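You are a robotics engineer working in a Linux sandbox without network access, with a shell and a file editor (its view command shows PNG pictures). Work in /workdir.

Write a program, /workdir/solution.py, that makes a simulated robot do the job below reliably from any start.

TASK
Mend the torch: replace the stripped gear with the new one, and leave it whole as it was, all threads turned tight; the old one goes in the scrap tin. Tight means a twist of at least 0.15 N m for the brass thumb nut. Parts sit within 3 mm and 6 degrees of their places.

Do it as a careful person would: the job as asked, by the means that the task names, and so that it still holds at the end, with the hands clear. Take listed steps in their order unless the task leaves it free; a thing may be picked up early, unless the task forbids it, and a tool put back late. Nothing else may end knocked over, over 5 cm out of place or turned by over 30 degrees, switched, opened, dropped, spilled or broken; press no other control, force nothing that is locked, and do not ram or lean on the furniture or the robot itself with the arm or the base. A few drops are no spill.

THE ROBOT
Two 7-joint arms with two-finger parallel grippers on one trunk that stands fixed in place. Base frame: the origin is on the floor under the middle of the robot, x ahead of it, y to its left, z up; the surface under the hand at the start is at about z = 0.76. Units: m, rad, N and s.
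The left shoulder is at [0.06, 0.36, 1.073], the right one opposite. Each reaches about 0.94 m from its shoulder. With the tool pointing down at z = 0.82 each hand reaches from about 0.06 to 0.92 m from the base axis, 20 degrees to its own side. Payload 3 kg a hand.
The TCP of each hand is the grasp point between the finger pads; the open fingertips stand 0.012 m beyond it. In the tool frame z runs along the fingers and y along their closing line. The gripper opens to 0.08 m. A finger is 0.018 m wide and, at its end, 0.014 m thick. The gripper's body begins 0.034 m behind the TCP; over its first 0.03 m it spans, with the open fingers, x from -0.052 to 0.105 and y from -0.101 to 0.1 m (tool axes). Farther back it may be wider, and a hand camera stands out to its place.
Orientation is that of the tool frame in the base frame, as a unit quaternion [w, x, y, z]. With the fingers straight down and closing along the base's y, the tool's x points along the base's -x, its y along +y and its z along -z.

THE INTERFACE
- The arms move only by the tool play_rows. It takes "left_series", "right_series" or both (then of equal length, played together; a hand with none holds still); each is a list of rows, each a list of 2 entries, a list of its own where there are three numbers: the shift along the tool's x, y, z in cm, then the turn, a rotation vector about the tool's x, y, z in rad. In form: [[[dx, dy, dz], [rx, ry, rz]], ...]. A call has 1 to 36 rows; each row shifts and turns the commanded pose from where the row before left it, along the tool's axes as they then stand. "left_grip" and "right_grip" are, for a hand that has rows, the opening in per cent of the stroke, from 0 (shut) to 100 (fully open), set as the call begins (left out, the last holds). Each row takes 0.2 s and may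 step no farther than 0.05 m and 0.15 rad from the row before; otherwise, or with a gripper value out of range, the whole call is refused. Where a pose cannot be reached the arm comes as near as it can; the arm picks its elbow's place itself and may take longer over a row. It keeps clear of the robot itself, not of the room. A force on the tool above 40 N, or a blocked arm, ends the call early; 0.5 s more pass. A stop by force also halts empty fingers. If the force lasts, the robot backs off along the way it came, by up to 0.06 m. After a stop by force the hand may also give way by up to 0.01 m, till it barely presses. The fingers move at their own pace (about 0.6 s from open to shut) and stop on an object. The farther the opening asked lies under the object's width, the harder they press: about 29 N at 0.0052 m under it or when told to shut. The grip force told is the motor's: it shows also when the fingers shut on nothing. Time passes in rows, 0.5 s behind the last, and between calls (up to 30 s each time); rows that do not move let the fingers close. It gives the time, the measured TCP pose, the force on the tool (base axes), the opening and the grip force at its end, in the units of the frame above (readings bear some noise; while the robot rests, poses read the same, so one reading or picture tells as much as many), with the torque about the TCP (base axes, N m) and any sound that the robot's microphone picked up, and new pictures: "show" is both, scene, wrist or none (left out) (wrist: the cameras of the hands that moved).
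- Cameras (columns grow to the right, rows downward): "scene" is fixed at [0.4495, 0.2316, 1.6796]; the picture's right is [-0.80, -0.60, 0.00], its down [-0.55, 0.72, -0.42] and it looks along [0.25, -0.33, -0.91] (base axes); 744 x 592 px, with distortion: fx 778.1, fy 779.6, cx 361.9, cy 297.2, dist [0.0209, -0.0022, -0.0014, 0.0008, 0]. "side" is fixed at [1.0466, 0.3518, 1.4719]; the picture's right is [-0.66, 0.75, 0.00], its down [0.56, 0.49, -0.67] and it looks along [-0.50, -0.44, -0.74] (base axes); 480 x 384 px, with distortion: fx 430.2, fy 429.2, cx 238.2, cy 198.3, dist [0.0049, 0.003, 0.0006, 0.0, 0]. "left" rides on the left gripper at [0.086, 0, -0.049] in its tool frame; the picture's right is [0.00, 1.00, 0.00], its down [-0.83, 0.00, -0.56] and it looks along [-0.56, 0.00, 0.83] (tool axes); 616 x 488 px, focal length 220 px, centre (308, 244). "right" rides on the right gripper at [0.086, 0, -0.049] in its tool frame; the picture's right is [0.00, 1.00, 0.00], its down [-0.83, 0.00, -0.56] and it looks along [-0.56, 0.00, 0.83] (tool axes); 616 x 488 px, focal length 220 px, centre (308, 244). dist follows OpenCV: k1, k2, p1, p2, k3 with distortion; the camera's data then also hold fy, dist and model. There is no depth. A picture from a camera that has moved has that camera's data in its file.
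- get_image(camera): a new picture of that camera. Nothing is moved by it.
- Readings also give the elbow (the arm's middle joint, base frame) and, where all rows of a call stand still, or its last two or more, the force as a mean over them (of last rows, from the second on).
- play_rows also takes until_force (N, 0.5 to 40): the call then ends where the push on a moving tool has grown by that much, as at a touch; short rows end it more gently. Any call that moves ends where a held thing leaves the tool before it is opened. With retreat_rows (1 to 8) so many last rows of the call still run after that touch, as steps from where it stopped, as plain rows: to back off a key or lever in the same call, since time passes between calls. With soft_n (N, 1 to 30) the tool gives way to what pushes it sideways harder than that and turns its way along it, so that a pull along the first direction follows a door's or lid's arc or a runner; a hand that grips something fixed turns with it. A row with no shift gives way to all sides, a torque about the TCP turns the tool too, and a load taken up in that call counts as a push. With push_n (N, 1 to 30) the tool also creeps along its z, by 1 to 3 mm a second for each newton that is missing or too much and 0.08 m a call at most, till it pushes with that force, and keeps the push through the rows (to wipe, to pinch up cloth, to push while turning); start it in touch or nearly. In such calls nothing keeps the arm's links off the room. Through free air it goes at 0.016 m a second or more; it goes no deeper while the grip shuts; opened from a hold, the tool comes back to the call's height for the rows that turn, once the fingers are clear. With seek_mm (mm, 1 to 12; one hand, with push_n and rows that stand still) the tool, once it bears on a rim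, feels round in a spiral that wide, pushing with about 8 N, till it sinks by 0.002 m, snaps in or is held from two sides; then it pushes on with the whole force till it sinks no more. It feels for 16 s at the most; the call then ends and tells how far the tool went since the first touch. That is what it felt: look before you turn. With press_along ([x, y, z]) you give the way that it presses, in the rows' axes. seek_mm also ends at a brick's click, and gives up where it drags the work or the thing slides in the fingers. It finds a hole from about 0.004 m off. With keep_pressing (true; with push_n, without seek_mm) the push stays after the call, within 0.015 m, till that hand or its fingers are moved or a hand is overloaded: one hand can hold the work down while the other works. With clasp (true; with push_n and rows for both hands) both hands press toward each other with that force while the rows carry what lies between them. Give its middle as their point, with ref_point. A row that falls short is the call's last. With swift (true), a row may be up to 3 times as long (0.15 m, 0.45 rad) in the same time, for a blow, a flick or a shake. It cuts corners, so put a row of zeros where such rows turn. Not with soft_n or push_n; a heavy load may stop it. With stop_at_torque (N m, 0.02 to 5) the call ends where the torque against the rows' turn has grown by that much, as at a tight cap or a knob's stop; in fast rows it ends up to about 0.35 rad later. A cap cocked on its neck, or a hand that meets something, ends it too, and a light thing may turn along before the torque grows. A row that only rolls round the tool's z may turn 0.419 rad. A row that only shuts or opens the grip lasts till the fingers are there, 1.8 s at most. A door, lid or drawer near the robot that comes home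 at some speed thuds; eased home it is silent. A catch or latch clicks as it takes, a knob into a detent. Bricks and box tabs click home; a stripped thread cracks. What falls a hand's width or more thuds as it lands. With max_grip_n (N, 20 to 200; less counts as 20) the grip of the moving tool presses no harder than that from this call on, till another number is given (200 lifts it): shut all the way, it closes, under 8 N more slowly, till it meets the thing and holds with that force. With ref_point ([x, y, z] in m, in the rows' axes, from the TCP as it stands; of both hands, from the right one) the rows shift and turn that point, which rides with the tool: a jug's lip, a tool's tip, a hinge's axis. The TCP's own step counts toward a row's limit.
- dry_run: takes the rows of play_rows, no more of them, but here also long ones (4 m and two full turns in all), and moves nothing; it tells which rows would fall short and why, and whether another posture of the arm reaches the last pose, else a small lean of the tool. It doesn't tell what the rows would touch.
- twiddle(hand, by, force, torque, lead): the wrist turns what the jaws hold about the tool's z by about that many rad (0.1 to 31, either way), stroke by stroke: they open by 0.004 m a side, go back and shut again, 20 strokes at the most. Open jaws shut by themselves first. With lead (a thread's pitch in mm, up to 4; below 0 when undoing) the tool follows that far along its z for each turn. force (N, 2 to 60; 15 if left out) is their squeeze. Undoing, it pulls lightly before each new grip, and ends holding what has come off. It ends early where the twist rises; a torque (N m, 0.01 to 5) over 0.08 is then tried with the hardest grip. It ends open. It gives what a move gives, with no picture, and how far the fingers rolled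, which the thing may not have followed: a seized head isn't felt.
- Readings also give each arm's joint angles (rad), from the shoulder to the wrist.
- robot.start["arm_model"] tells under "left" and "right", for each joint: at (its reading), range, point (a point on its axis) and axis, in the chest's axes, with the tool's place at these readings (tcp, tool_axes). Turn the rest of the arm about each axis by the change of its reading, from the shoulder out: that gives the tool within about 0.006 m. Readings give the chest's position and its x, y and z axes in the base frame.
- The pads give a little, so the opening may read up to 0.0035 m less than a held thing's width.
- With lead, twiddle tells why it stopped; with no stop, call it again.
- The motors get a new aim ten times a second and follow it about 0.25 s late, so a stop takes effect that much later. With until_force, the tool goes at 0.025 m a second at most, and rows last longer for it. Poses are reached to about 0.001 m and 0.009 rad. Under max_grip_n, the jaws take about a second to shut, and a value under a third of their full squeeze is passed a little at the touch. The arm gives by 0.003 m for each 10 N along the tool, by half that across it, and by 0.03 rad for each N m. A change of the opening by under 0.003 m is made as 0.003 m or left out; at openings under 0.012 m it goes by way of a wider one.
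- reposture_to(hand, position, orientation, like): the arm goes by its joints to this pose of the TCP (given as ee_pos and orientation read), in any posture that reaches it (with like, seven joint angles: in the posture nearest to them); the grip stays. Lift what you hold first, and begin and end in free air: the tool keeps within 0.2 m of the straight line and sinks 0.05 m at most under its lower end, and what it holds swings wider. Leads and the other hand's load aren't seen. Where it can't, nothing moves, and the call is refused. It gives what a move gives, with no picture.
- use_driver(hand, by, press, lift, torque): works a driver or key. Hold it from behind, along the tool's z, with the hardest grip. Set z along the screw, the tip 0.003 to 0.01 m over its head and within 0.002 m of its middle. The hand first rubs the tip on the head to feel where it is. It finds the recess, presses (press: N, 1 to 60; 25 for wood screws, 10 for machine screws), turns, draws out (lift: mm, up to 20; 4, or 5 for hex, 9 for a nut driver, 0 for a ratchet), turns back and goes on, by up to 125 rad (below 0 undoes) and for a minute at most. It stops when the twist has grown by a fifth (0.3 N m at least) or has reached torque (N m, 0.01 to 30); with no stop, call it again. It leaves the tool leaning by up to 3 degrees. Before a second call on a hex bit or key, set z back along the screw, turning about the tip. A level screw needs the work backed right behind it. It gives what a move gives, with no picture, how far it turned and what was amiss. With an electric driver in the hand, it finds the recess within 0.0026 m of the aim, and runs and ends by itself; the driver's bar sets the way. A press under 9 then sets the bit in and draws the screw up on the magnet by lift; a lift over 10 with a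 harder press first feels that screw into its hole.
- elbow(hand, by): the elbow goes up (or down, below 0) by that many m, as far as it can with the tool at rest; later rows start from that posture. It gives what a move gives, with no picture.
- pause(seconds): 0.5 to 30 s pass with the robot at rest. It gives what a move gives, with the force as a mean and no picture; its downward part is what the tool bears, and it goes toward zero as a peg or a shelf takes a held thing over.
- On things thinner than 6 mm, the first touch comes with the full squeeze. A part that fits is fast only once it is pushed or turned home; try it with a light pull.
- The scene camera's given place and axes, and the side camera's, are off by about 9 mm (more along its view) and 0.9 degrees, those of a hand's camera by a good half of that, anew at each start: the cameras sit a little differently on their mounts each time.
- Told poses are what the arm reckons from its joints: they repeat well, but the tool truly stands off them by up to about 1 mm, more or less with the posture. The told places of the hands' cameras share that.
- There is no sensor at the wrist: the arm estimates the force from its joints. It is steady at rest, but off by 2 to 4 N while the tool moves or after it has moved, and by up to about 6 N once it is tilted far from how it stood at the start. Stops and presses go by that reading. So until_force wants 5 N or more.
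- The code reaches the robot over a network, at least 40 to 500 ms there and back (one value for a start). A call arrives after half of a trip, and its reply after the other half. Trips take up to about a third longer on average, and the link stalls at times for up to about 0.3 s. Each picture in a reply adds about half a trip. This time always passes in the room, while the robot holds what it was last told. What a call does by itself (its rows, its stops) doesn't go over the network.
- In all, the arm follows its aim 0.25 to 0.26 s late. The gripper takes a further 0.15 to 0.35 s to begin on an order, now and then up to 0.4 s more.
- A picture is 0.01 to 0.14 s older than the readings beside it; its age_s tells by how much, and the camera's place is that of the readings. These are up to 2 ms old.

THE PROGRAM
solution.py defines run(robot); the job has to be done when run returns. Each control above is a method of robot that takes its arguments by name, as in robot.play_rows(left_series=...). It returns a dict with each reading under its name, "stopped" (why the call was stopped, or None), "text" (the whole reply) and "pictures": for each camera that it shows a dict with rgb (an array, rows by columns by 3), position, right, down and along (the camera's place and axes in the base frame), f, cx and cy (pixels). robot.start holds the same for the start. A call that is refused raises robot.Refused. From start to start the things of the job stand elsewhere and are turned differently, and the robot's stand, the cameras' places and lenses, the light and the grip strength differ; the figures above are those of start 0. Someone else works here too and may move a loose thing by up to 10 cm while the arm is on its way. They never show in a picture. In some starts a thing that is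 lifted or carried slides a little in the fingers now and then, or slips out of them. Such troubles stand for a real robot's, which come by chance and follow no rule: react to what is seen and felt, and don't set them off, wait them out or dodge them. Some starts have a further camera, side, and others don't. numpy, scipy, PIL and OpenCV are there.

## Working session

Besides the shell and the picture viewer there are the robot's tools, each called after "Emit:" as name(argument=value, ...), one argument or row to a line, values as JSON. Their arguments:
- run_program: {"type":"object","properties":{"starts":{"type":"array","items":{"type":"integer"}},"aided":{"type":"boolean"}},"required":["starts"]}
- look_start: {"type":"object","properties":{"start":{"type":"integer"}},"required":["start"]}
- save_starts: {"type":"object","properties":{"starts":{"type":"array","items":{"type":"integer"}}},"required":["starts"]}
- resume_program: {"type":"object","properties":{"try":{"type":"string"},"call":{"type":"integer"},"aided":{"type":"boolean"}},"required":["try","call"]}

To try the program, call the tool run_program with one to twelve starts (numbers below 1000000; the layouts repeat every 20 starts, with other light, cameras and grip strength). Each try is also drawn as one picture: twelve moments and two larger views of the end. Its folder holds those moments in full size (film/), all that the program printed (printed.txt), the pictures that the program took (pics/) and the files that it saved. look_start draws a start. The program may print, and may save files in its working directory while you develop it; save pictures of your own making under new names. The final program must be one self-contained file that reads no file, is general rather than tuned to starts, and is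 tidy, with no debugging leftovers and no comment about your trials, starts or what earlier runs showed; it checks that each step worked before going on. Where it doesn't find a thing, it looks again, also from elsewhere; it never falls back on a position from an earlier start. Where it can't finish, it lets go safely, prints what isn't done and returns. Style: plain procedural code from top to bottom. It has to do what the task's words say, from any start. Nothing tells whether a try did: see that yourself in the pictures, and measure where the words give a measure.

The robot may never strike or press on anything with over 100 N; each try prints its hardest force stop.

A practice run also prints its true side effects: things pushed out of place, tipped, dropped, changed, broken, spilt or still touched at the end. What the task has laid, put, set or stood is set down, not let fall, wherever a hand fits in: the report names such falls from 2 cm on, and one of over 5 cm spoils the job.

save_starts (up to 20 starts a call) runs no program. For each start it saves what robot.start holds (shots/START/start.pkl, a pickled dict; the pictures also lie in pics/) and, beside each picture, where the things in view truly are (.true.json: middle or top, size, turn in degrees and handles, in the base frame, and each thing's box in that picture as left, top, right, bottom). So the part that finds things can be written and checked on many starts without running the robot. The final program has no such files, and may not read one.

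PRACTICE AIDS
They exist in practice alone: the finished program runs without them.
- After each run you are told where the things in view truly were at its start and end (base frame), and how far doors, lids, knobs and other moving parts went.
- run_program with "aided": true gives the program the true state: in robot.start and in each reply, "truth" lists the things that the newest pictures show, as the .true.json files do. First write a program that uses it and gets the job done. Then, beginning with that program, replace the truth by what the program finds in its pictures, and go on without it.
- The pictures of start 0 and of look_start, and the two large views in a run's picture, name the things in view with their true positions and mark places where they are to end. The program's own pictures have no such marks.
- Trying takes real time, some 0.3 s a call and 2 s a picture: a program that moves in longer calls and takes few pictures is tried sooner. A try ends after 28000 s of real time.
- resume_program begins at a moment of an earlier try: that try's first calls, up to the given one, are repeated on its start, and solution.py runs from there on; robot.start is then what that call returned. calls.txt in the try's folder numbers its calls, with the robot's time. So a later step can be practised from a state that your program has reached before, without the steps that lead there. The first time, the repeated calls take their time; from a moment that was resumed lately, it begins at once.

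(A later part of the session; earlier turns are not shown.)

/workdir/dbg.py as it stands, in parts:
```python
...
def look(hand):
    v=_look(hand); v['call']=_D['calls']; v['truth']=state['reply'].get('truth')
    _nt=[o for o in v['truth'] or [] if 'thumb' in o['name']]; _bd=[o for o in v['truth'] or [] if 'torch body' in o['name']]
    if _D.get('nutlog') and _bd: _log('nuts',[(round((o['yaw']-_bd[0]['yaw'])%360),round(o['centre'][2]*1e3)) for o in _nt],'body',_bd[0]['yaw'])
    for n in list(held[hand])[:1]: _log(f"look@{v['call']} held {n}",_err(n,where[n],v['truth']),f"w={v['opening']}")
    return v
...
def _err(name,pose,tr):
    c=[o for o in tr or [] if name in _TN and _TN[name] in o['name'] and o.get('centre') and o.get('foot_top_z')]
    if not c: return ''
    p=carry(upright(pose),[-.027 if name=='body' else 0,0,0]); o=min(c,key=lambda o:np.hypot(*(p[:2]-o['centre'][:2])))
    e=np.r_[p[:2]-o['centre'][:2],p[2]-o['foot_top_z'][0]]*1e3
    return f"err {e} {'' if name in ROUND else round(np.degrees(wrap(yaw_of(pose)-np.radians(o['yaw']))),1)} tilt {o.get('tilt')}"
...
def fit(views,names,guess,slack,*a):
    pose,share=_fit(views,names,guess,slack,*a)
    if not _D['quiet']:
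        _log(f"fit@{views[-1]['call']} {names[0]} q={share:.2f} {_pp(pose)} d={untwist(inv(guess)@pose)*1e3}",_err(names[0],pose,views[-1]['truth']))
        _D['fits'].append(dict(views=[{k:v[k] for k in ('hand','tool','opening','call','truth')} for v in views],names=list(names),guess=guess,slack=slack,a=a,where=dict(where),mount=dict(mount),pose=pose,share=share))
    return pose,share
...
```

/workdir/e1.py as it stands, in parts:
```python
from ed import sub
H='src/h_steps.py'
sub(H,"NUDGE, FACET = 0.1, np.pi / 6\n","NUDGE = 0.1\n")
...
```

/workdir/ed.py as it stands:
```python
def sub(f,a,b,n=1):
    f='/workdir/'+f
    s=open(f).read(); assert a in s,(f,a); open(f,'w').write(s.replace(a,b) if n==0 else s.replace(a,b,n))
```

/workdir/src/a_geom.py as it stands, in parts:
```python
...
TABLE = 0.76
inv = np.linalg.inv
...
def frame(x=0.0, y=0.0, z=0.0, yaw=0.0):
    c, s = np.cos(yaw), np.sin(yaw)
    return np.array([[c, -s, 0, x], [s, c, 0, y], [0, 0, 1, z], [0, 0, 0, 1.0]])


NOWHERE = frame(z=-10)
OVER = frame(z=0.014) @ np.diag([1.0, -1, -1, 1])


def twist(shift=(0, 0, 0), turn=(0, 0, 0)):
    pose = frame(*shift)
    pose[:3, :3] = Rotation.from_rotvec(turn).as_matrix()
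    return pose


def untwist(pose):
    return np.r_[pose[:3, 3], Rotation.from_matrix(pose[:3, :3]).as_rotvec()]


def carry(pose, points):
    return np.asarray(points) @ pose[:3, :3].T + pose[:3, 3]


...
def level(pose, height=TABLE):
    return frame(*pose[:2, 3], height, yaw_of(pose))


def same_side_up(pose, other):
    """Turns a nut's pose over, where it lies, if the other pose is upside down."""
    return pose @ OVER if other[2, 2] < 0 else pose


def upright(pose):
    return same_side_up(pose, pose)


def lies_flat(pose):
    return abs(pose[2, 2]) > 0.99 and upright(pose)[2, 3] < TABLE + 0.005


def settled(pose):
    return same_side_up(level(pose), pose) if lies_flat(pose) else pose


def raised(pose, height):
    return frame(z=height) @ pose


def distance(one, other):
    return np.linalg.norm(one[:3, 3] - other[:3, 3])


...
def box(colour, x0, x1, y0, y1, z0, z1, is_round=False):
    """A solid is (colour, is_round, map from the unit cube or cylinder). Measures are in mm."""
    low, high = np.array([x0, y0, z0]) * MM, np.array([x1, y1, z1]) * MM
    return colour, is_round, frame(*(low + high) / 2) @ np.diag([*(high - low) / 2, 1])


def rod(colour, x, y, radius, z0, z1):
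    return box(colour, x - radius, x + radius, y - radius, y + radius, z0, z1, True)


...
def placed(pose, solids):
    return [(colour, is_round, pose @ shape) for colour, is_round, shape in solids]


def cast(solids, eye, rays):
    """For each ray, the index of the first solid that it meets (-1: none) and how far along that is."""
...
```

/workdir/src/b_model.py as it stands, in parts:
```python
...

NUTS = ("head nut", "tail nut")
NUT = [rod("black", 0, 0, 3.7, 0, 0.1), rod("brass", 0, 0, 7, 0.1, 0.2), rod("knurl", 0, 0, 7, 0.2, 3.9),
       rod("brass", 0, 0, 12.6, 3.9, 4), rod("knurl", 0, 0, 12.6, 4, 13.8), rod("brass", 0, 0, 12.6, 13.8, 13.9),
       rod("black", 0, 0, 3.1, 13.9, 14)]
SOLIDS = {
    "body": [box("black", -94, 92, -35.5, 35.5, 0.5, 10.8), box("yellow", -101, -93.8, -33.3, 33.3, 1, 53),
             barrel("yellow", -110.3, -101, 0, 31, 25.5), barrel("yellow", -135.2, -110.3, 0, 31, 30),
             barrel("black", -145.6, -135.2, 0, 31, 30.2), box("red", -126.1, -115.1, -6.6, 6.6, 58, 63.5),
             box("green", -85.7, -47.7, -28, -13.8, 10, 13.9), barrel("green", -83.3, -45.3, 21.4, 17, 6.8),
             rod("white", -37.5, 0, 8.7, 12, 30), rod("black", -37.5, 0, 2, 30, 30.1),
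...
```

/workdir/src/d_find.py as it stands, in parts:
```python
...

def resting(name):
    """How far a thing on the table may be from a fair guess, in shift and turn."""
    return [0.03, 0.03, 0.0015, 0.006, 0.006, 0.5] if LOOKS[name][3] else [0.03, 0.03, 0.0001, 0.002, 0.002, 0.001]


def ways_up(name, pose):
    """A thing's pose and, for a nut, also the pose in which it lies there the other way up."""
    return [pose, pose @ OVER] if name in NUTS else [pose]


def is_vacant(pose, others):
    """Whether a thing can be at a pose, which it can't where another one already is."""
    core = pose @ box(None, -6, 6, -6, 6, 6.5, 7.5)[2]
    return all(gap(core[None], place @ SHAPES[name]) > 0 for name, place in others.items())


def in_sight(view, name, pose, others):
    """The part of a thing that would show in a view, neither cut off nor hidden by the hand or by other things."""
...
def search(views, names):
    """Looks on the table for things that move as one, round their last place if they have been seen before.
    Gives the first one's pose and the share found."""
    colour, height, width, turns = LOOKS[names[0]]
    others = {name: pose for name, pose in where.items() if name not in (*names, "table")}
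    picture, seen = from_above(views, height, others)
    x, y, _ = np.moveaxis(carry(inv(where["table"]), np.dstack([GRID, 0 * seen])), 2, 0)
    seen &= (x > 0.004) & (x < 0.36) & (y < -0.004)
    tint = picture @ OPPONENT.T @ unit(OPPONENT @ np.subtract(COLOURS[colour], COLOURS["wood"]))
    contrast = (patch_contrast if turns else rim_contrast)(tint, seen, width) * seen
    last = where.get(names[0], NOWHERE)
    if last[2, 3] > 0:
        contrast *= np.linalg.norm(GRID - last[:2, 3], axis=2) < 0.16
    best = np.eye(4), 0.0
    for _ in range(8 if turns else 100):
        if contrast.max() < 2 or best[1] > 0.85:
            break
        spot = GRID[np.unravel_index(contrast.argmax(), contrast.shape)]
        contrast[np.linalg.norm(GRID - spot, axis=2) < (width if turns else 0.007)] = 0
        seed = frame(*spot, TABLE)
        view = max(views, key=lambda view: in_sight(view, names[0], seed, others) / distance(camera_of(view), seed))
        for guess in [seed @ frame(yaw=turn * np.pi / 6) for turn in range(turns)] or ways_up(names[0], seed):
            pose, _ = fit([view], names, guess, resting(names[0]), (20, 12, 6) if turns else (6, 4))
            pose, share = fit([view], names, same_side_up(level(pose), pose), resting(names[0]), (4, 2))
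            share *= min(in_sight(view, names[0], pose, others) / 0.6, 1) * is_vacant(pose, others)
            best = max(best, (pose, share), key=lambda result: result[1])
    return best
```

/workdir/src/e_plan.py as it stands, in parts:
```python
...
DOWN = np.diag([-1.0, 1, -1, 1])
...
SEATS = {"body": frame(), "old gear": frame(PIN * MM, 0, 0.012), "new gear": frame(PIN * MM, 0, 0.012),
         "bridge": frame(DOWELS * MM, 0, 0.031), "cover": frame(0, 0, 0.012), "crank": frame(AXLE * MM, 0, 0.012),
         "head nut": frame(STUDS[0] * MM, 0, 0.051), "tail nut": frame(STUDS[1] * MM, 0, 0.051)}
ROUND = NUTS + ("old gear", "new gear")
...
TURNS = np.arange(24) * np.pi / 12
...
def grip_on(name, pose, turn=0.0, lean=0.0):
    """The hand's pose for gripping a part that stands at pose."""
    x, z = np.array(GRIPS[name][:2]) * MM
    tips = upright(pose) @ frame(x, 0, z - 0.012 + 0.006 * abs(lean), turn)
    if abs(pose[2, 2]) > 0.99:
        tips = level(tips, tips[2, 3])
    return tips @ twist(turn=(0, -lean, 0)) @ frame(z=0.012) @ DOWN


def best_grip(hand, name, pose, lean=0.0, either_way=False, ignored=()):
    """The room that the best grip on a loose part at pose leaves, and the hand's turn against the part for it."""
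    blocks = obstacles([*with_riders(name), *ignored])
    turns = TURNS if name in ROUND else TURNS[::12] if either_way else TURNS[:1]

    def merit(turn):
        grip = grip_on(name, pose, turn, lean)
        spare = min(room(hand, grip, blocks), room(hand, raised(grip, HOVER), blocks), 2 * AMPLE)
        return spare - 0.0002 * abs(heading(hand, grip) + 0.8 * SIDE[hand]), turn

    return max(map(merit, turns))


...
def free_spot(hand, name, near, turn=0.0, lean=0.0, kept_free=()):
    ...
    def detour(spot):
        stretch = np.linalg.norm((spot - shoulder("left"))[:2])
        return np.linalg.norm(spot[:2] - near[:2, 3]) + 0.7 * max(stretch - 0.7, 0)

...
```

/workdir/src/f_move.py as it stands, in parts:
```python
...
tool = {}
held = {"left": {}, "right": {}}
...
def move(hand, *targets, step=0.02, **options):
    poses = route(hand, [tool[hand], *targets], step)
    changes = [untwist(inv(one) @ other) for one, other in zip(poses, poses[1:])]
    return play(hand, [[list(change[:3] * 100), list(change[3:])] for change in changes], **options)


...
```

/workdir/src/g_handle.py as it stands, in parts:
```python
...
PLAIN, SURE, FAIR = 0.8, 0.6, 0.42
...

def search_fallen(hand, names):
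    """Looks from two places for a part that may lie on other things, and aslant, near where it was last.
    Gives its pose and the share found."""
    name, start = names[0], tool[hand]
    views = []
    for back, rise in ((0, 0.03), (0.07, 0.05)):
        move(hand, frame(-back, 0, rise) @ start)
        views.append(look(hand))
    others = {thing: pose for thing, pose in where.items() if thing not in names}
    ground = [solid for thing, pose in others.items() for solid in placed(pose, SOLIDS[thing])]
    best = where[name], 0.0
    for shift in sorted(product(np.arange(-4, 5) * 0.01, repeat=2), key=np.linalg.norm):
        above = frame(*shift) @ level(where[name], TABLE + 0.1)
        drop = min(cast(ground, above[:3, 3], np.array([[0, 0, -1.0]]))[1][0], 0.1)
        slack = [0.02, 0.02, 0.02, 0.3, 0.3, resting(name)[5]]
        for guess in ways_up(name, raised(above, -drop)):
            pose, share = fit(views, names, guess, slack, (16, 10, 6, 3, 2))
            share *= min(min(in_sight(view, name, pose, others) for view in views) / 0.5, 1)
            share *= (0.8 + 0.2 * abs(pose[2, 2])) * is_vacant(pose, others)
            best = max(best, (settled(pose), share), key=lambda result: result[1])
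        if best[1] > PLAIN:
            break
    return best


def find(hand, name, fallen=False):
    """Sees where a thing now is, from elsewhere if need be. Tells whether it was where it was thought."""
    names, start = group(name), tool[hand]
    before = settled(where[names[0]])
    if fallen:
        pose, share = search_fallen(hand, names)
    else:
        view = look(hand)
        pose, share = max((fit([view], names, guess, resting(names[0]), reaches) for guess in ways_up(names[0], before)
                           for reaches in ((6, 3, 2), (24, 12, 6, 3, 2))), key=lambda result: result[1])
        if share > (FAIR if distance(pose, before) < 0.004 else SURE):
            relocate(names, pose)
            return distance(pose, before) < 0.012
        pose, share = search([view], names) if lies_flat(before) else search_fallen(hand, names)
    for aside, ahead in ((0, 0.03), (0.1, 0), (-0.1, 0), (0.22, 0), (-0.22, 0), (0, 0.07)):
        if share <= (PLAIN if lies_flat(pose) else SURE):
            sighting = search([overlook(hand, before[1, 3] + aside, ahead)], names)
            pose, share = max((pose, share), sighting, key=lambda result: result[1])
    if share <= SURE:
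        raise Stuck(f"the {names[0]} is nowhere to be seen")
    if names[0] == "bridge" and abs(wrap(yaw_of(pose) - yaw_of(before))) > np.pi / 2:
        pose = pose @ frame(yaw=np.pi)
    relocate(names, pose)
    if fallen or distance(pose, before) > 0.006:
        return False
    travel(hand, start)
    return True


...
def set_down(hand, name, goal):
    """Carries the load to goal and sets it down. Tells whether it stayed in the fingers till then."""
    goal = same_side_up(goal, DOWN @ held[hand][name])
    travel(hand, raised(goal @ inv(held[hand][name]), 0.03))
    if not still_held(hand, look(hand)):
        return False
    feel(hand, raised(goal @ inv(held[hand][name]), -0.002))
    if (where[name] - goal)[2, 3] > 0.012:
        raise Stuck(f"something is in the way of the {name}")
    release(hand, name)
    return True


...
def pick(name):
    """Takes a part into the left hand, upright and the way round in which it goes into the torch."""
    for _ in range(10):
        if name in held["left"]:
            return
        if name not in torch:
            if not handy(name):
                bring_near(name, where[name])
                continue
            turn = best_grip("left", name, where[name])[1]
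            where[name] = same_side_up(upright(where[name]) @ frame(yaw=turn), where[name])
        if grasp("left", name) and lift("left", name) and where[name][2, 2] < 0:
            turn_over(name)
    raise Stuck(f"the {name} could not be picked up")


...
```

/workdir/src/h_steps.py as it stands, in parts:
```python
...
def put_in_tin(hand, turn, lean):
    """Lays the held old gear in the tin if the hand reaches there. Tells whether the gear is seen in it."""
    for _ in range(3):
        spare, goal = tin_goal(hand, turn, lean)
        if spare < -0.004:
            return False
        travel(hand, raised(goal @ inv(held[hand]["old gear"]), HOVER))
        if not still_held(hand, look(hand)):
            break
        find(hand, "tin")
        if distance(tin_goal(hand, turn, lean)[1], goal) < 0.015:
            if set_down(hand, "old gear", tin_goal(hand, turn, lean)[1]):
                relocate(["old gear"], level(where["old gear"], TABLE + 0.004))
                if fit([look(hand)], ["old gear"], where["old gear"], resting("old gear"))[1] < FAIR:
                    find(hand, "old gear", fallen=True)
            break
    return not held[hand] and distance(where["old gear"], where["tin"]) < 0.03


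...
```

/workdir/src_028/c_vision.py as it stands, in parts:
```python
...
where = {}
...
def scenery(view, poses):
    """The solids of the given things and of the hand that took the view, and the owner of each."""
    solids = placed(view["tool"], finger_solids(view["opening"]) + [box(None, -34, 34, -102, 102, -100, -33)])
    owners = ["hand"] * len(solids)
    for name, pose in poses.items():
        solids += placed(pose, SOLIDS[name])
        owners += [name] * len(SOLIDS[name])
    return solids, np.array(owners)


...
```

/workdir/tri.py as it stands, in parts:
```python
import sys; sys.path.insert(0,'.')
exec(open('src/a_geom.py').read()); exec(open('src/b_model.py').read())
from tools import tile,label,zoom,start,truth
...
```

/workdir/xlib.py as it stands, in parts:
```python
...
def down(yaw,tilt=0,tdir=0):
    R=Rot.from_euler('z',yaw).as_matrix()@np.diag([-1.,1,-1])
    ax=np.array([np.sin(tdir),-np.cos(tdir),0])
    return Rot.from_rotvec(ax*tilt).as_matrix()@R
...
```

View /workdir/v/a.png

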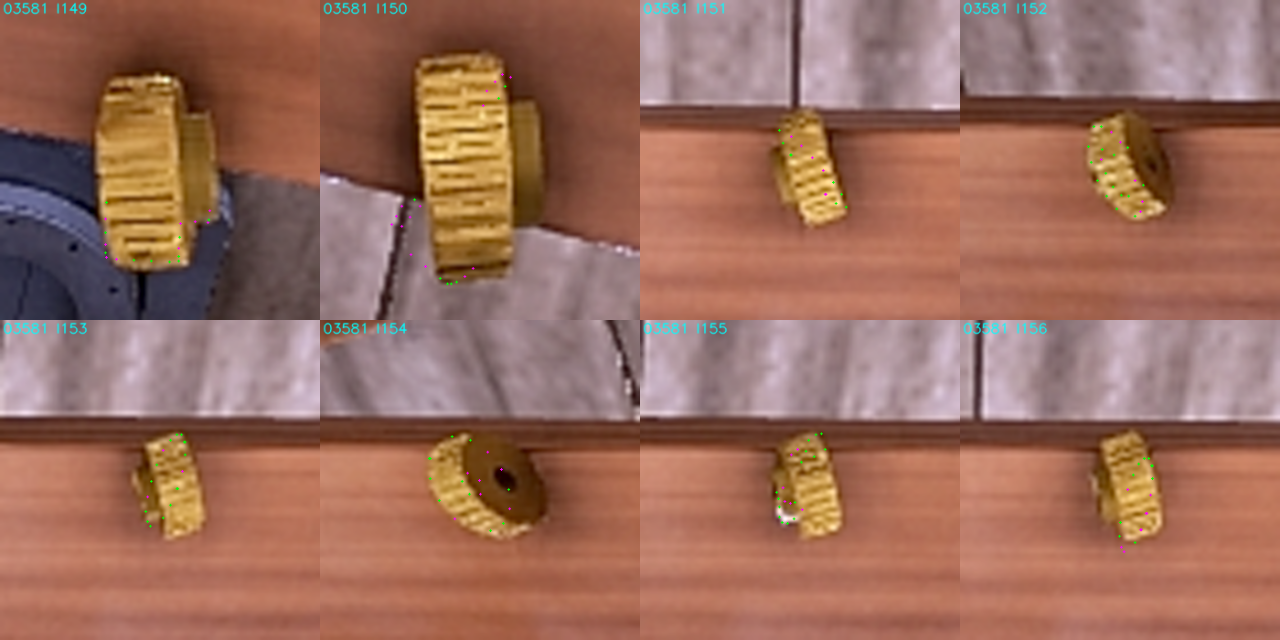

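```bash
cd /workdir && python3 - <<'E'
from ed import sub
sub('src/a_geom.py','''NOWHERE = frame(z=-10)
OVER = frame(z=0.014) @ np.diag([1.0, -1, -1, 1])


def twist(shift=(0, 0, 0), turn=(0, 0, 0)):
    pose = frame(*shift)
    pose[:3, :3] = Rotation.from_rotvec(turn).as_matrix()
    return pose
''','''def twist(shift=(0, 0, 0), turn=(0, 0, 0)):
    pose = frame(*shift)
    pose[:3, :3] = Rotation.from_rotvec(turn).as_matrix()
    return pose


NOWHERE = frame(z=-10)
# The ways in which a nut can come to rest, as its pose against the place on which it lies.
UPRIGHT, ON_RIM, UPTURNED = frame(), twist((-0.009, 0, 0.012), (0, np.pi / 2, 0)), twist((0, 0, 0.014), (np.pi, 0, 0))
''')
sub('src/a_geom.py','''def same_side_up(pose, other):
    """Turns a nut's pose over, where it lies, if the other pose is upside down."""
    return pose @ OVER if other[2, 2] < 0 else pose


def upright(pose):
    return same_side_up(pose, pose)


def lies_flat(pose):
    return abs(pose[2, 2]) > 0.99 and upright(pose)[2, 3] < TABLE + 0.005


def settled(pose):
    return same_side_up(level(pose), pose) if lies_flat(pose) else pose
''','''def posture(pose):
    return UPRIGHT if pose[2, 2] > 0.4 else ON_RIM if pose[2, 2] > -0.4 else UPTURNED


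def footing(pose):
    return pose @ inv(posture(pose))


def lies_flat(pose):
    return footing(pose)[2, 2] > 0.99 and footing(pose)[2, 3] < TABLE + 0.005


def settled(pose):
    return level(footing(pose)) @ posture(pose) if lies_flat(pose) else pose
''')
sub('src/b_model.py','''NUTS = ("head nut", "tail nut")
NUT = [rod("black", 0, 0, 3.7, 0, 0.1), rod("brass", 0, 0, 7, 0.1, 0.2), rod("knurl", 0, 0, 7, 0.2, 3.9),
       rod("brass", 0, 0, 12.6, 3.9, 4), rod("knurl", 0, 0, 12.6, 4, 13.8), rod("brass", 0, 0, 12.6, 13.8, 13.9),
       rod("black", 0, 0, 3.1, 13.9, 14)]''','''def nut_solids(face, rim):
    return [rod("black", 0, 0, 3.7, 0, 0.1), rod(face, 0, 0, 7, 0.1, 0.2), rod(rim, 0, 0, 7, 0.2, 3.9),
            rod(face, 0, 0, 12.6, 3.9, 4), rod(rim, 0, 0, 12.6, 4, 13.8), rod(face, 0, 0, 12.6, 13.8, 13.9),
            rod("black", 0, 0, 3.1, 13.9, 14)]


NUTS = ("head nut", "tail nut")
# Whichever side of a nut faces up is the bright one.
NUT, STANDING_NUT = nut_solids("brass", "knurl"), nut_solids("knurl", "brass")''')
sub('src/c_vision.py','''        solids += placed(pose, SOLIDS[name])
''','''        solids += placed(pose, STANDING_NUT if name in NUTS and posture(pose) is ON_RIM else SOLIDS[name])
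''')
sub('src/d_find.py','''def resting(name):
    """How far a thing on the table may be from a fair guess, in shift and turn."""
''','''def resting(name, guess):
    """How far a thing on the table may be from a fair guess, in shift and turn."""
    if posture(guess) is ON_RIM:
        return [0.0001, 0.03, 0.03, 0.5, 0.002, 0.001]
''')
sub('src/d_find.py','''    """A thing's pose and, for a nut, also the pose in which it lies there the other way up."""
    return [pose, pose @ OVER] if name in NUTS else [pose]
''','''    """A thing's pose and, for a nut, the other poses in which it could lie there."""
    lies = [UPRIGHT, UPTURNED] + [frame(yaw=turn) @ ON_RIM for turn in TURNS[::4]]
    return [footing(pose) @ lie for lie in lies] if name in NUTS else [pose]
''')
sub('src/d_find.py','core = pose @ box(','core = footing(pose) @ box(')
sub('src/d_find.py','''            pose, _ = fit([view], names, guess, resting(names[0]), (20, 12, 6) if turns else (6, 4))
            pose, share = fit([view], names, same_side_up(level(pose), pose), resting(names[0]), (4, 2))
''','''            slack = resting(names[0], guess)
            pose, _ = fit([view], names, guess, slack, (20, 12, 6) if turns else (6, 4))
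            pose, share = fit([view], names, level(footing(pose)) @ posture(pose), slack, (4, 2))
''')
sub('src/e_plan.py','''    tips = upright(pose) @ frame(x, 0, z - 0.012 + 0.006 * abs(lean), turn)
    if abs(pose[2, 2]) > 0.99:''','''    tips = footing(pose) @ frame(x, 0, z - 0.012 + 0.006 * abs(lean), turn)
    if tips[2, 2] > 0.99:''')
sub('src/e_plan.py','turns = TURNS if name in ROUND else','turns = TURNS if name in ROUND and posture(pose) is not ON_RIM else')
sub('src/e_plan.py','''        return np.linalg.norm(spot[:2] - near[:2, 3]) + 0.7 * max(stretch - 0.7, 0)''','''        inset = carry(inv(where["table"]), spot)[0]
        return np.linalg.norm(spot[:2] - near[:2, 3]) + 0.7 * max(stretch - 0.7, 0) + 1.5 * max(0.07 - inset, 0)''')
s=open('src/g_handle.py').read()
a=s.index('def search_fallen'); b=s.index('def find(')
s=s[:a]+'''def search_fallen(hand, names):
    """Looks from two places for a part that may be back in its seat, or lie on other things and aslant, near where
    it was last. Gives its pose and the share found."""
    name, start = names[0], tool[hand]
    views = []
    for back, rise in ((0, 0.03), (0.07, 0.05)):
        move(hand, frame(-back, 0, rise) @ start)
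        views.append(look(hand))
    others = {thing: pose for thing, pose in where.items() if thing not in names}
    ground = [solid for thing, pose in others.items() for solid in placed(pose, SOLIDS[thing])]
    last, seat = level(where[name]), where["body"] @ SEATS.get(name, NOWHERE)
    guesses = [seat] if distance(last, level(seat)) < 0.04 else []
    for shift in sorted(product(np.arange(-5, 6) * 0.01, repeat=2), key=np.linalg.norm)[:97]:
        above = frame(*shift, 0.1) @ last
        drop = min(cast(ground, above[:3, 3], np.array([[0, 0, -1.0]]))[1][0], 0.1)
        guesses += ways_up(name, raised(above, -drop))
    best = where[name], 0.0
    for guess in guesses:
        slack = np.maximum(resting(name, guess), [0.02, 0.02, 0.02, 0.3, 0.3, 0])
        pose, share = fit(views, names, guess, slack, (16, 10, 6, 3, 2))
        if guess is not seat:
            share *= min(min(in_sight(view, name, pose, others) for view in views) / 0.5, 1)
            share *= (0.8 + 0.2 * footing(pose)[2, 2]) * is_vacant(pose, others)
        best = max(best, (settled(pose), share), key=lambda result: result[1])
        if best[1] > PLAIN:
            break
    return best


'''+s[b:]
open('src/g_handle.py','w').write(s)
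sub('src/g_handle.py','''        pose, share = max((fit([view], names, guess, resting(names[0]), reaches) for guess in ways_up(names[0], before)
                           for reaches in ((6, 3, 2), (24, 12, 6, 3, 2))), key=lambda result: result[1])
''','''        tries = product(ways_up(names[0], before), ((6, 3, 2), (24, 12, 6, 3, 2)))
        pose, share = max((fit([view], names, guess, resting(names[0], guess), reaches) for guess, reaches in tries),
                          key=lambda result: result[1])
''')
sub('src/g_handle.py','goal = same_side_up(goal, DOWN @ held[hand][name])','goal = goal @ posture(DOWN @ held[hand][name])')
sub('src/g_handle.py','where[name] = same_side_up(upright(where[name]) @ frame(yaw=turn), where[name])','where[name] = footing(where[name]) @ frame(yaw=turn) @ posture(where[name])')
sub('src/g_handle.py','where[name][2, 2] < 0:','posture(where[name]) is UPTURNED:')
sub('src/h_steps.py','where["old gear"], resting("old gear"))','where["old gear"], resting("old gear", goal))')
sub('dbg.py','upright(pose)','footing(pose)')
E
grep -n "resting(\|OVER\b\|upright(\|same_side" src/*.py; sed -n '/^def bring_near/,/^def turn_over/p' src/g_handle.py
```

```text
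src/d_find.py:108:def resting(name, guess):
src/d_find.py:175:            slack = resting(names[0], guess)
src/e_plan.py:7:AMPLE, SCANT, HOVER = 0.01, 0.003, 0.05
src/e_plan.py:112:        spare = min(room(hand, grip, blocks), room(hand, raised(grip, HOVER), blocks), 2 * AMPLE)
src/g_handle.py:61:        slack = np.maximum(resting(name, guess), [0.02, 0.02, 0.02, 0.3, 0.3, 0])
src/g_handle.py:81:        pose, share = max((fit([view], names, guess, resting(names[0], guess), reaches) for guess, reaches in tries),
src/g_handle.py:111:    move(hand, raised(tool[hand], HOVER), step=0.012)
src/g_handle.py:116:    travel(hand, raised(grip_on(name, where[name], turn, lean), HOVER), opening=GRIPS[name][2] * MM)
src/h_steps.py:54:        travel("left", raised(grip_on("crank", where["crank"]), HOVER), opening=GRIPS["crank"][2] * MM)
src/h_steps.py:273:        travel(hand, raised(goal @ inv(held[hand]["old gear"]), HOVER))
src/h_steps.py:280:                if fit([look(hand)], ["old gear"], where["old gear"], resting("old gear", goal))[1] < FAIR:
def bring_near(name, near, kept_free=()):
    """Tries to move a loose part, with either hand, to where the left hand can take it upright from the table."""
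    for least in (SCANT, -0.003, -0.008):
        for spare, turn, hand, lean in ways_to_grip(name):
            if spare > least - SCANT:
                spare, spot = free_spot(hand, name, near, turn, lean, kept_free)
                if spare > least:
                    return grasp(hand, name, turn, lean) and lift(hand, name) and set_down(hand, name, spot)
    raise Stuck(f"the {name} lies where no hand can get at it")


def handy(name):
    """Whether the left hand can take a loose part as it lies."""
    return lies_flat(where[name]) and best_grip("left", name, where[name])[0] > SCANT


def turn_over(nut):
```

```bash
cd /workdir && wc -l src/*.py && cat src/a_geom.py src/b_model.py
```

```text
  142 src/a_geom.py
   70 src/b_model.py
  133 src/c_vision.py
  180 src/d_find.py
  185 src/e_plan.py
  121 src/f_move.py
  241 src/g_handle.py
  308 src/h_steps.py
   78 src/i_run.py
 1458 total
from contextlib import suppress
from itertools import product

import cv2
import numpy as np
from scipy.spatial.transform import Rotation

MM = 0.001
TABLE = 0.76
inv = np.linalg.inv


# ---------------------------------------------------------------- poses and solids

def frame(x=0.0, y=0.0, z=0.0, yaw=0.0):
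    c, s = np.cos(yaw), np.sin(yaw)
    return np.array([[c, -s, 0, x], [s, c, 0, y], [0, 0, 1, z], [0, 0, 0, 1.0]])


def twist(shift=(0, 0, 0), turn=(0, 0, 0)):
    pose = frame(*shift)
    pose[:3, :3] = Rotation.from_rotvec(turn).as_matrix()
    return pose


NOWHERE = frame(z=-10)
# The ways in which a nut can come to rest, as its pose against the place on which it lies.
UPRIGHT, ON_RIM, UPTURNED = frame(), twist((-0.009, 0, 0.012), (0, np.pi / 2, 0)), twist((0, 0, 0.014), (np.pi, 0, 0))


def untwist(pose):
    return np.r_[pose[:3, 3], Rotation.from_matrix(pose[:3, :3]).as_rotvec()]


def carry(pose, points):
    return np.asarray(points) @ pose[:3, :3].T + pose[:3, 3]


def yaw_of(pose):
    return np.arctan2(pose[1, 0], pose[0, 0])


def level(pose, height=TABLE):
    return frame(*pose[:2, 3], height, yaw_of(pose))


def posture(pose):
    return UPRIGHT if pose[2, 2] > 0.4 else ON_RIM if pose[2, 2] > -0.4 else UPTURNED


def footing(pose):
    return pose @ inv(posture(pose))


def lies_flat(pose):
    return footing(pose)[2, 2] > 0.99 and footing(pose)[2, 3] < TABLE + 0.005


def settled(pose):
    return level(footing(pose)) @ posture(pose) if lies_flat(pose) else pose


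def raised(pose, height):
    return frame(z=height) @ pose


def distance(one, other):
    return np.linalg.norm(one[:3, 3] - other[:3, 3])


def wrap(angle):
    return (angle + np.pi) % (2 * np.pi) - np.pi


def unit(vectors):
    return vectors / (np.linalg.norm(vectors, axis=-1, keepdims=True) + 1e-12)


def box(colour, x0, x1, y0, y1, z0, z1, is_round=False):
    """A solid is (colour, is_round, map from the unit cube or cylinder). Measures are in mm."""
    low, high = np.array([x0, y0, z0]) * MM, np.array([x1, y1, z1]) * MM
    return colour, is_round, frame(*(low + high) / 2) @ np.diag([*(high - low) / 2, 1])


def rod(colour, x, y, radius, z0, z1):
    return box(colour, x - radius, x + radius, y - radius, y + radius, z0, z1, True)


def barrel(colour, x0, x1, y, z, radius):
    return placed(twist(turn=(0, np.pi / 2, 0)), [rod(colour, -z, y, radius, x0, x1)])[0]


def placed(pose, solids):
    return [(colour, is_round, pose @ shape) for colour, is_round, shape in solids]


def cast(solids, eye, rays):
    """For each ray, the index of the first solid that it meets (-1: none) and how far along that is."""
    first, depth = np.full(len(rays), -1), np.full(len(rays), np.inf)
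    with np.errstate(all="ignore"):
        for index, (_, is_round, shape) in enumerate(solids):
            back = inv(shape)
            start, way = carry(back, eye), back[:3, :3] @ rays.T
            one, other = (-1 - start[:, None]) / way, (1 - start[:, None]) / way
            near, far = np.minimum(one, other), np.maximum(one, other)
            if is_round:
                square = way[0] ** 2 + way[1] ** 2
                middle = -(start[:2] @ way[:2]) / square
                half = np.sqrt(middle ** 2 - (start[:2] @ start[:2] - 1) / square)
                near[0], far[0] = middle - half, middle + half
            near, far = near.max(0), far.min(0)
            hit = (near < far) & (near > 0) & (near < depth)
            first[hit], depth[hit] = index, near[hit]
    return first, depth


def outline(solid, eye, spacing):
    """Points and directions along a solid's edges, and along its two horizons if it is round."""
    _, is_round, shape = solid
    size = 2 * np.linalg.norm(shape[:3, :3], axis=0)
    points, ways = [], []

    def line(through, axis):
        count = int(min(size[axis] / spacing, 40) + 0.5)
        along = np.eye(3)[axis]
        points.append(through + np.outer((2 * np.arange(count) + 1 - count) / max(count, 1), along))
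        ways.append(np.tile(along, (count, 1)))

    if is_round:
        angle = np.linspace(0, 2 * np.pi, int(np.pi * size[0] / spacing) + 3, endpoint=False)
        for z in (1, -1)[:1 + int(size[2] > 0.3 * MM)]:
            points.append(np.c_[np.cos(angle), np.sin(angle), 0 * angle + z])
            ways.append(np.c_[-np.sin(angle), np.cos(angle), 0 * angle])
        x, y, _ = carry(inv(shape), eye)
        for side in (-1, 1):
            horizon = np.arctan2(y, x) + side * np.arccos(1 / max(np.hypot(x, y), 1))
            line([np.cos(horizon), np.sin(horizon), 0], 2)
    else:
        for axis in range(3):
            for corner in ((0, 1, 1), (0, 1, -1), (0, -1, 1), (0, -1, -1)):
                line(np.roll(corner, axis), axis)
    return carry(shape, np.vstack(points)), unit(np.vstack(ways) @ shape[:3, :3].T)


# ---------------------------------------------------------------- what the things look like

COLOURS = {
    "wood": (140, 76, 42), "floor": (125, 110, 92), "paper": (205, 195, 182), "black": (20, 14, 12),
    "grey": (50, 43, 40), "yellow": (202, 148, 28), "red": (170, 27, 16), "tin": (135, 20, 14),
    "steel": (112, 100, 92), "white": (202, 192, 182), "green": (32, 72, 28), "blue": (31, 60, 130),
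    "brass": (189, 136, 46), "knurl": (111, 60, 6), "orange": (215, 104, 30), "rust": (75, 14, 3),
    "brown": (115, 66, 33), "umber": (34, 11, 4), "shade": (100, 14, 10),
}
STUDS = (-59.5, 79.5)
AXLE, PIN, DOWELS, KNOB = 26.5, -9.5, -23.5, 34.1
TOOTH = 0.0022


def gear_solids(face, teeth):
    return [rod(teeth, 0, 0, 19.4, 0, 6.7), rod(face, 0, 0, 19.4, 6.7, 6.8), rod(teeth, 0, 0, 7.2, 6.7, 17.8),
            rod(face, 0, 0, 7.2, 17.8, 17.9), rod("black", 0, 0, 2.1, 17.9, 18)]


def nut_solids(face, rim):
    return [rod("black", 0, 0, 3.7, 0, 0.1), rod(face, 0, 0, 7, 0.1, 0.2), rod(rim, 0, 0, 7, 0.2, 3.9),
            rod(face, 0, 0, 12.6, 3.9, 4), rod(rim, 0, 0, 12.6, 4, 13.8), rod(face, 0, 0, 12.6, 13.8, 13.9),
            rod("black", 0, 0, 3.1, 13.9, 14)]


NUTS = ("head nut", "tail nut")
# Whichever side of a nut faces up is the bright one.
NUT, STANDING_NUT = nut_solids("brass", "knurl"), nut_solids("knurl", "brass")
SOLIDS = {
    "body": [box("black", -94, 92, -35.5, 35.5, 0.5, 10.8), box("yellow", -101, -93.8, -33.3, 33.3, 1, 53),
             barrel("yellow", -110.3, -101, 0, 31, 25.5), barrel("yellow", -135.2, -110.3, 0, 31, 30),
             barrel("black", -145.6, -135.2, 0, 31, 30.2), box("red", -126.1, -115.1, -6.6, 6.6, 58, 63.5),
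             box("green", -85.7, -47.7, -28, -13.8, 10, 13.9), barrel("green", -83.3, -45.3, 21.4, 17, 6.8),
             rod("white", -37.5, 0, 8.7, 12, 30), rod("black", -37.5, 0, 2, 30, 30.1),
             rod("steel", PIN, 0, 2, 12, 22.7), rod("black", AXLE, 0, 7, 10, 20), rod("steel", AXLE, 0, 2, 20, 29),
             *[rod("black", x, 0, 5.3, 10, 47.6) for x in STUDS], *[rod("steel", x, 0, 3, 47.6, 63.1) for x in STUDS],
             *[rod("black", DOWELS, y, 3.9, 10, 30.6) for y in (-25.8, 25.8)],
             *[rod("steel", DOWELS, y, 2.5, 30.6, 36.4) for y in (-25.8, 25.8)]],
    "cover": [box("yellow", -92.4, 92.4, -36, 36, 0, 38.8), box("yellow", -17, 17, -7, 7, 38.8, 51.4),
              rod("yellow", AXLE, 0, 9.3, 38.8, 52.6), *[rod("black", x, 0, 4, 38.8, 38.9) for x in STUDS]],
    "crank": [rod("grey", 0, 0, 9.6, 52.6, 70.9), box("grey", 0, 39.9, -4.6, 4.6, 62, 69.7),
              rod("red", KNOB, 0, 6.6, 69.7, 84.8)],
    "bridge": [box("blue", -19, 19, -31.9, 31.9, 0, 2.4), box("blue", -10.7, 10.7, -5, 5, 2.4, 15),
               *[rod("black", 0, y, 3, 2.4, 2.5) for y in (-25.8, 25.8)]],
    "head nut": NUT,
    "tail nut": NUT,
    "new gear": gear_solids("orange", "rust"),
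    "old gear": gear_solids("brown", "umber"),
    "tin": [box("shade", -41, 41, -24.5, 24.5, 2.5, 4), *[box("tin", x - 1, x + 1, -24.5, 24.5, 2.5, 21) for x in (-41, 41)],
            box("shade", -32, 32, -33.5, 33.5, 2.5, 4), *[box("tin", -32, 32, y - 1, y + 1, 2.5, 21) for y in (-33.5, 33.5)],
            *[rod("tin", x, y, 10, 2.5, 21) for x in (-32, 32) for y in (-24.5, 24.5)]],
    "leaflet": placed(twist(turn=(0, 0.295, 0)), [box("paper", 0, 3, -210, 210, 0, 303)]),
    "table": [box("wood", 0, 900, -1500, 0, -25, 0)],
}

# Edges of a finger in the tool frame, y counted from its pad: two ends (mm), sign of the step in brightness, points.
FINGER_EDGES = [
    (7.19, 8.81, 10.94, 6.10, -0.46, 11.60, 1, 8),
    (8.80, 9.29, 6.32, 8.87, 9.38, -6.29, -1, 14),
    (8.47, 7.92, -5.87, -9.90, 7.89, -5.89, -1, 10),
    (-8.73, 7.80, -5.44, -9.30, -0.21, -5.02, -1, 8),
    (-8.87, -0.05, -1.69, -6.93, 0.31, 2.67, -1, 6),
    (8.55, 14.27, 13.21, 9.04, 14.38, -0.48, 0, 12),
    (8.63, 12.62, -0.61, 10.55, 22.94, -18.97, 0, 20),
    (10.67, 25.08, -21.48, 11.01, 24.92, -31.88, 0, 12),
    (-8.84, 7.75, -5.72, -10.13, 15.78, -19.31, 0, 16),
    (-9.98, 11.56, -22.91, -10.33, 11.57, -27.99, 0, 6),
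]
```

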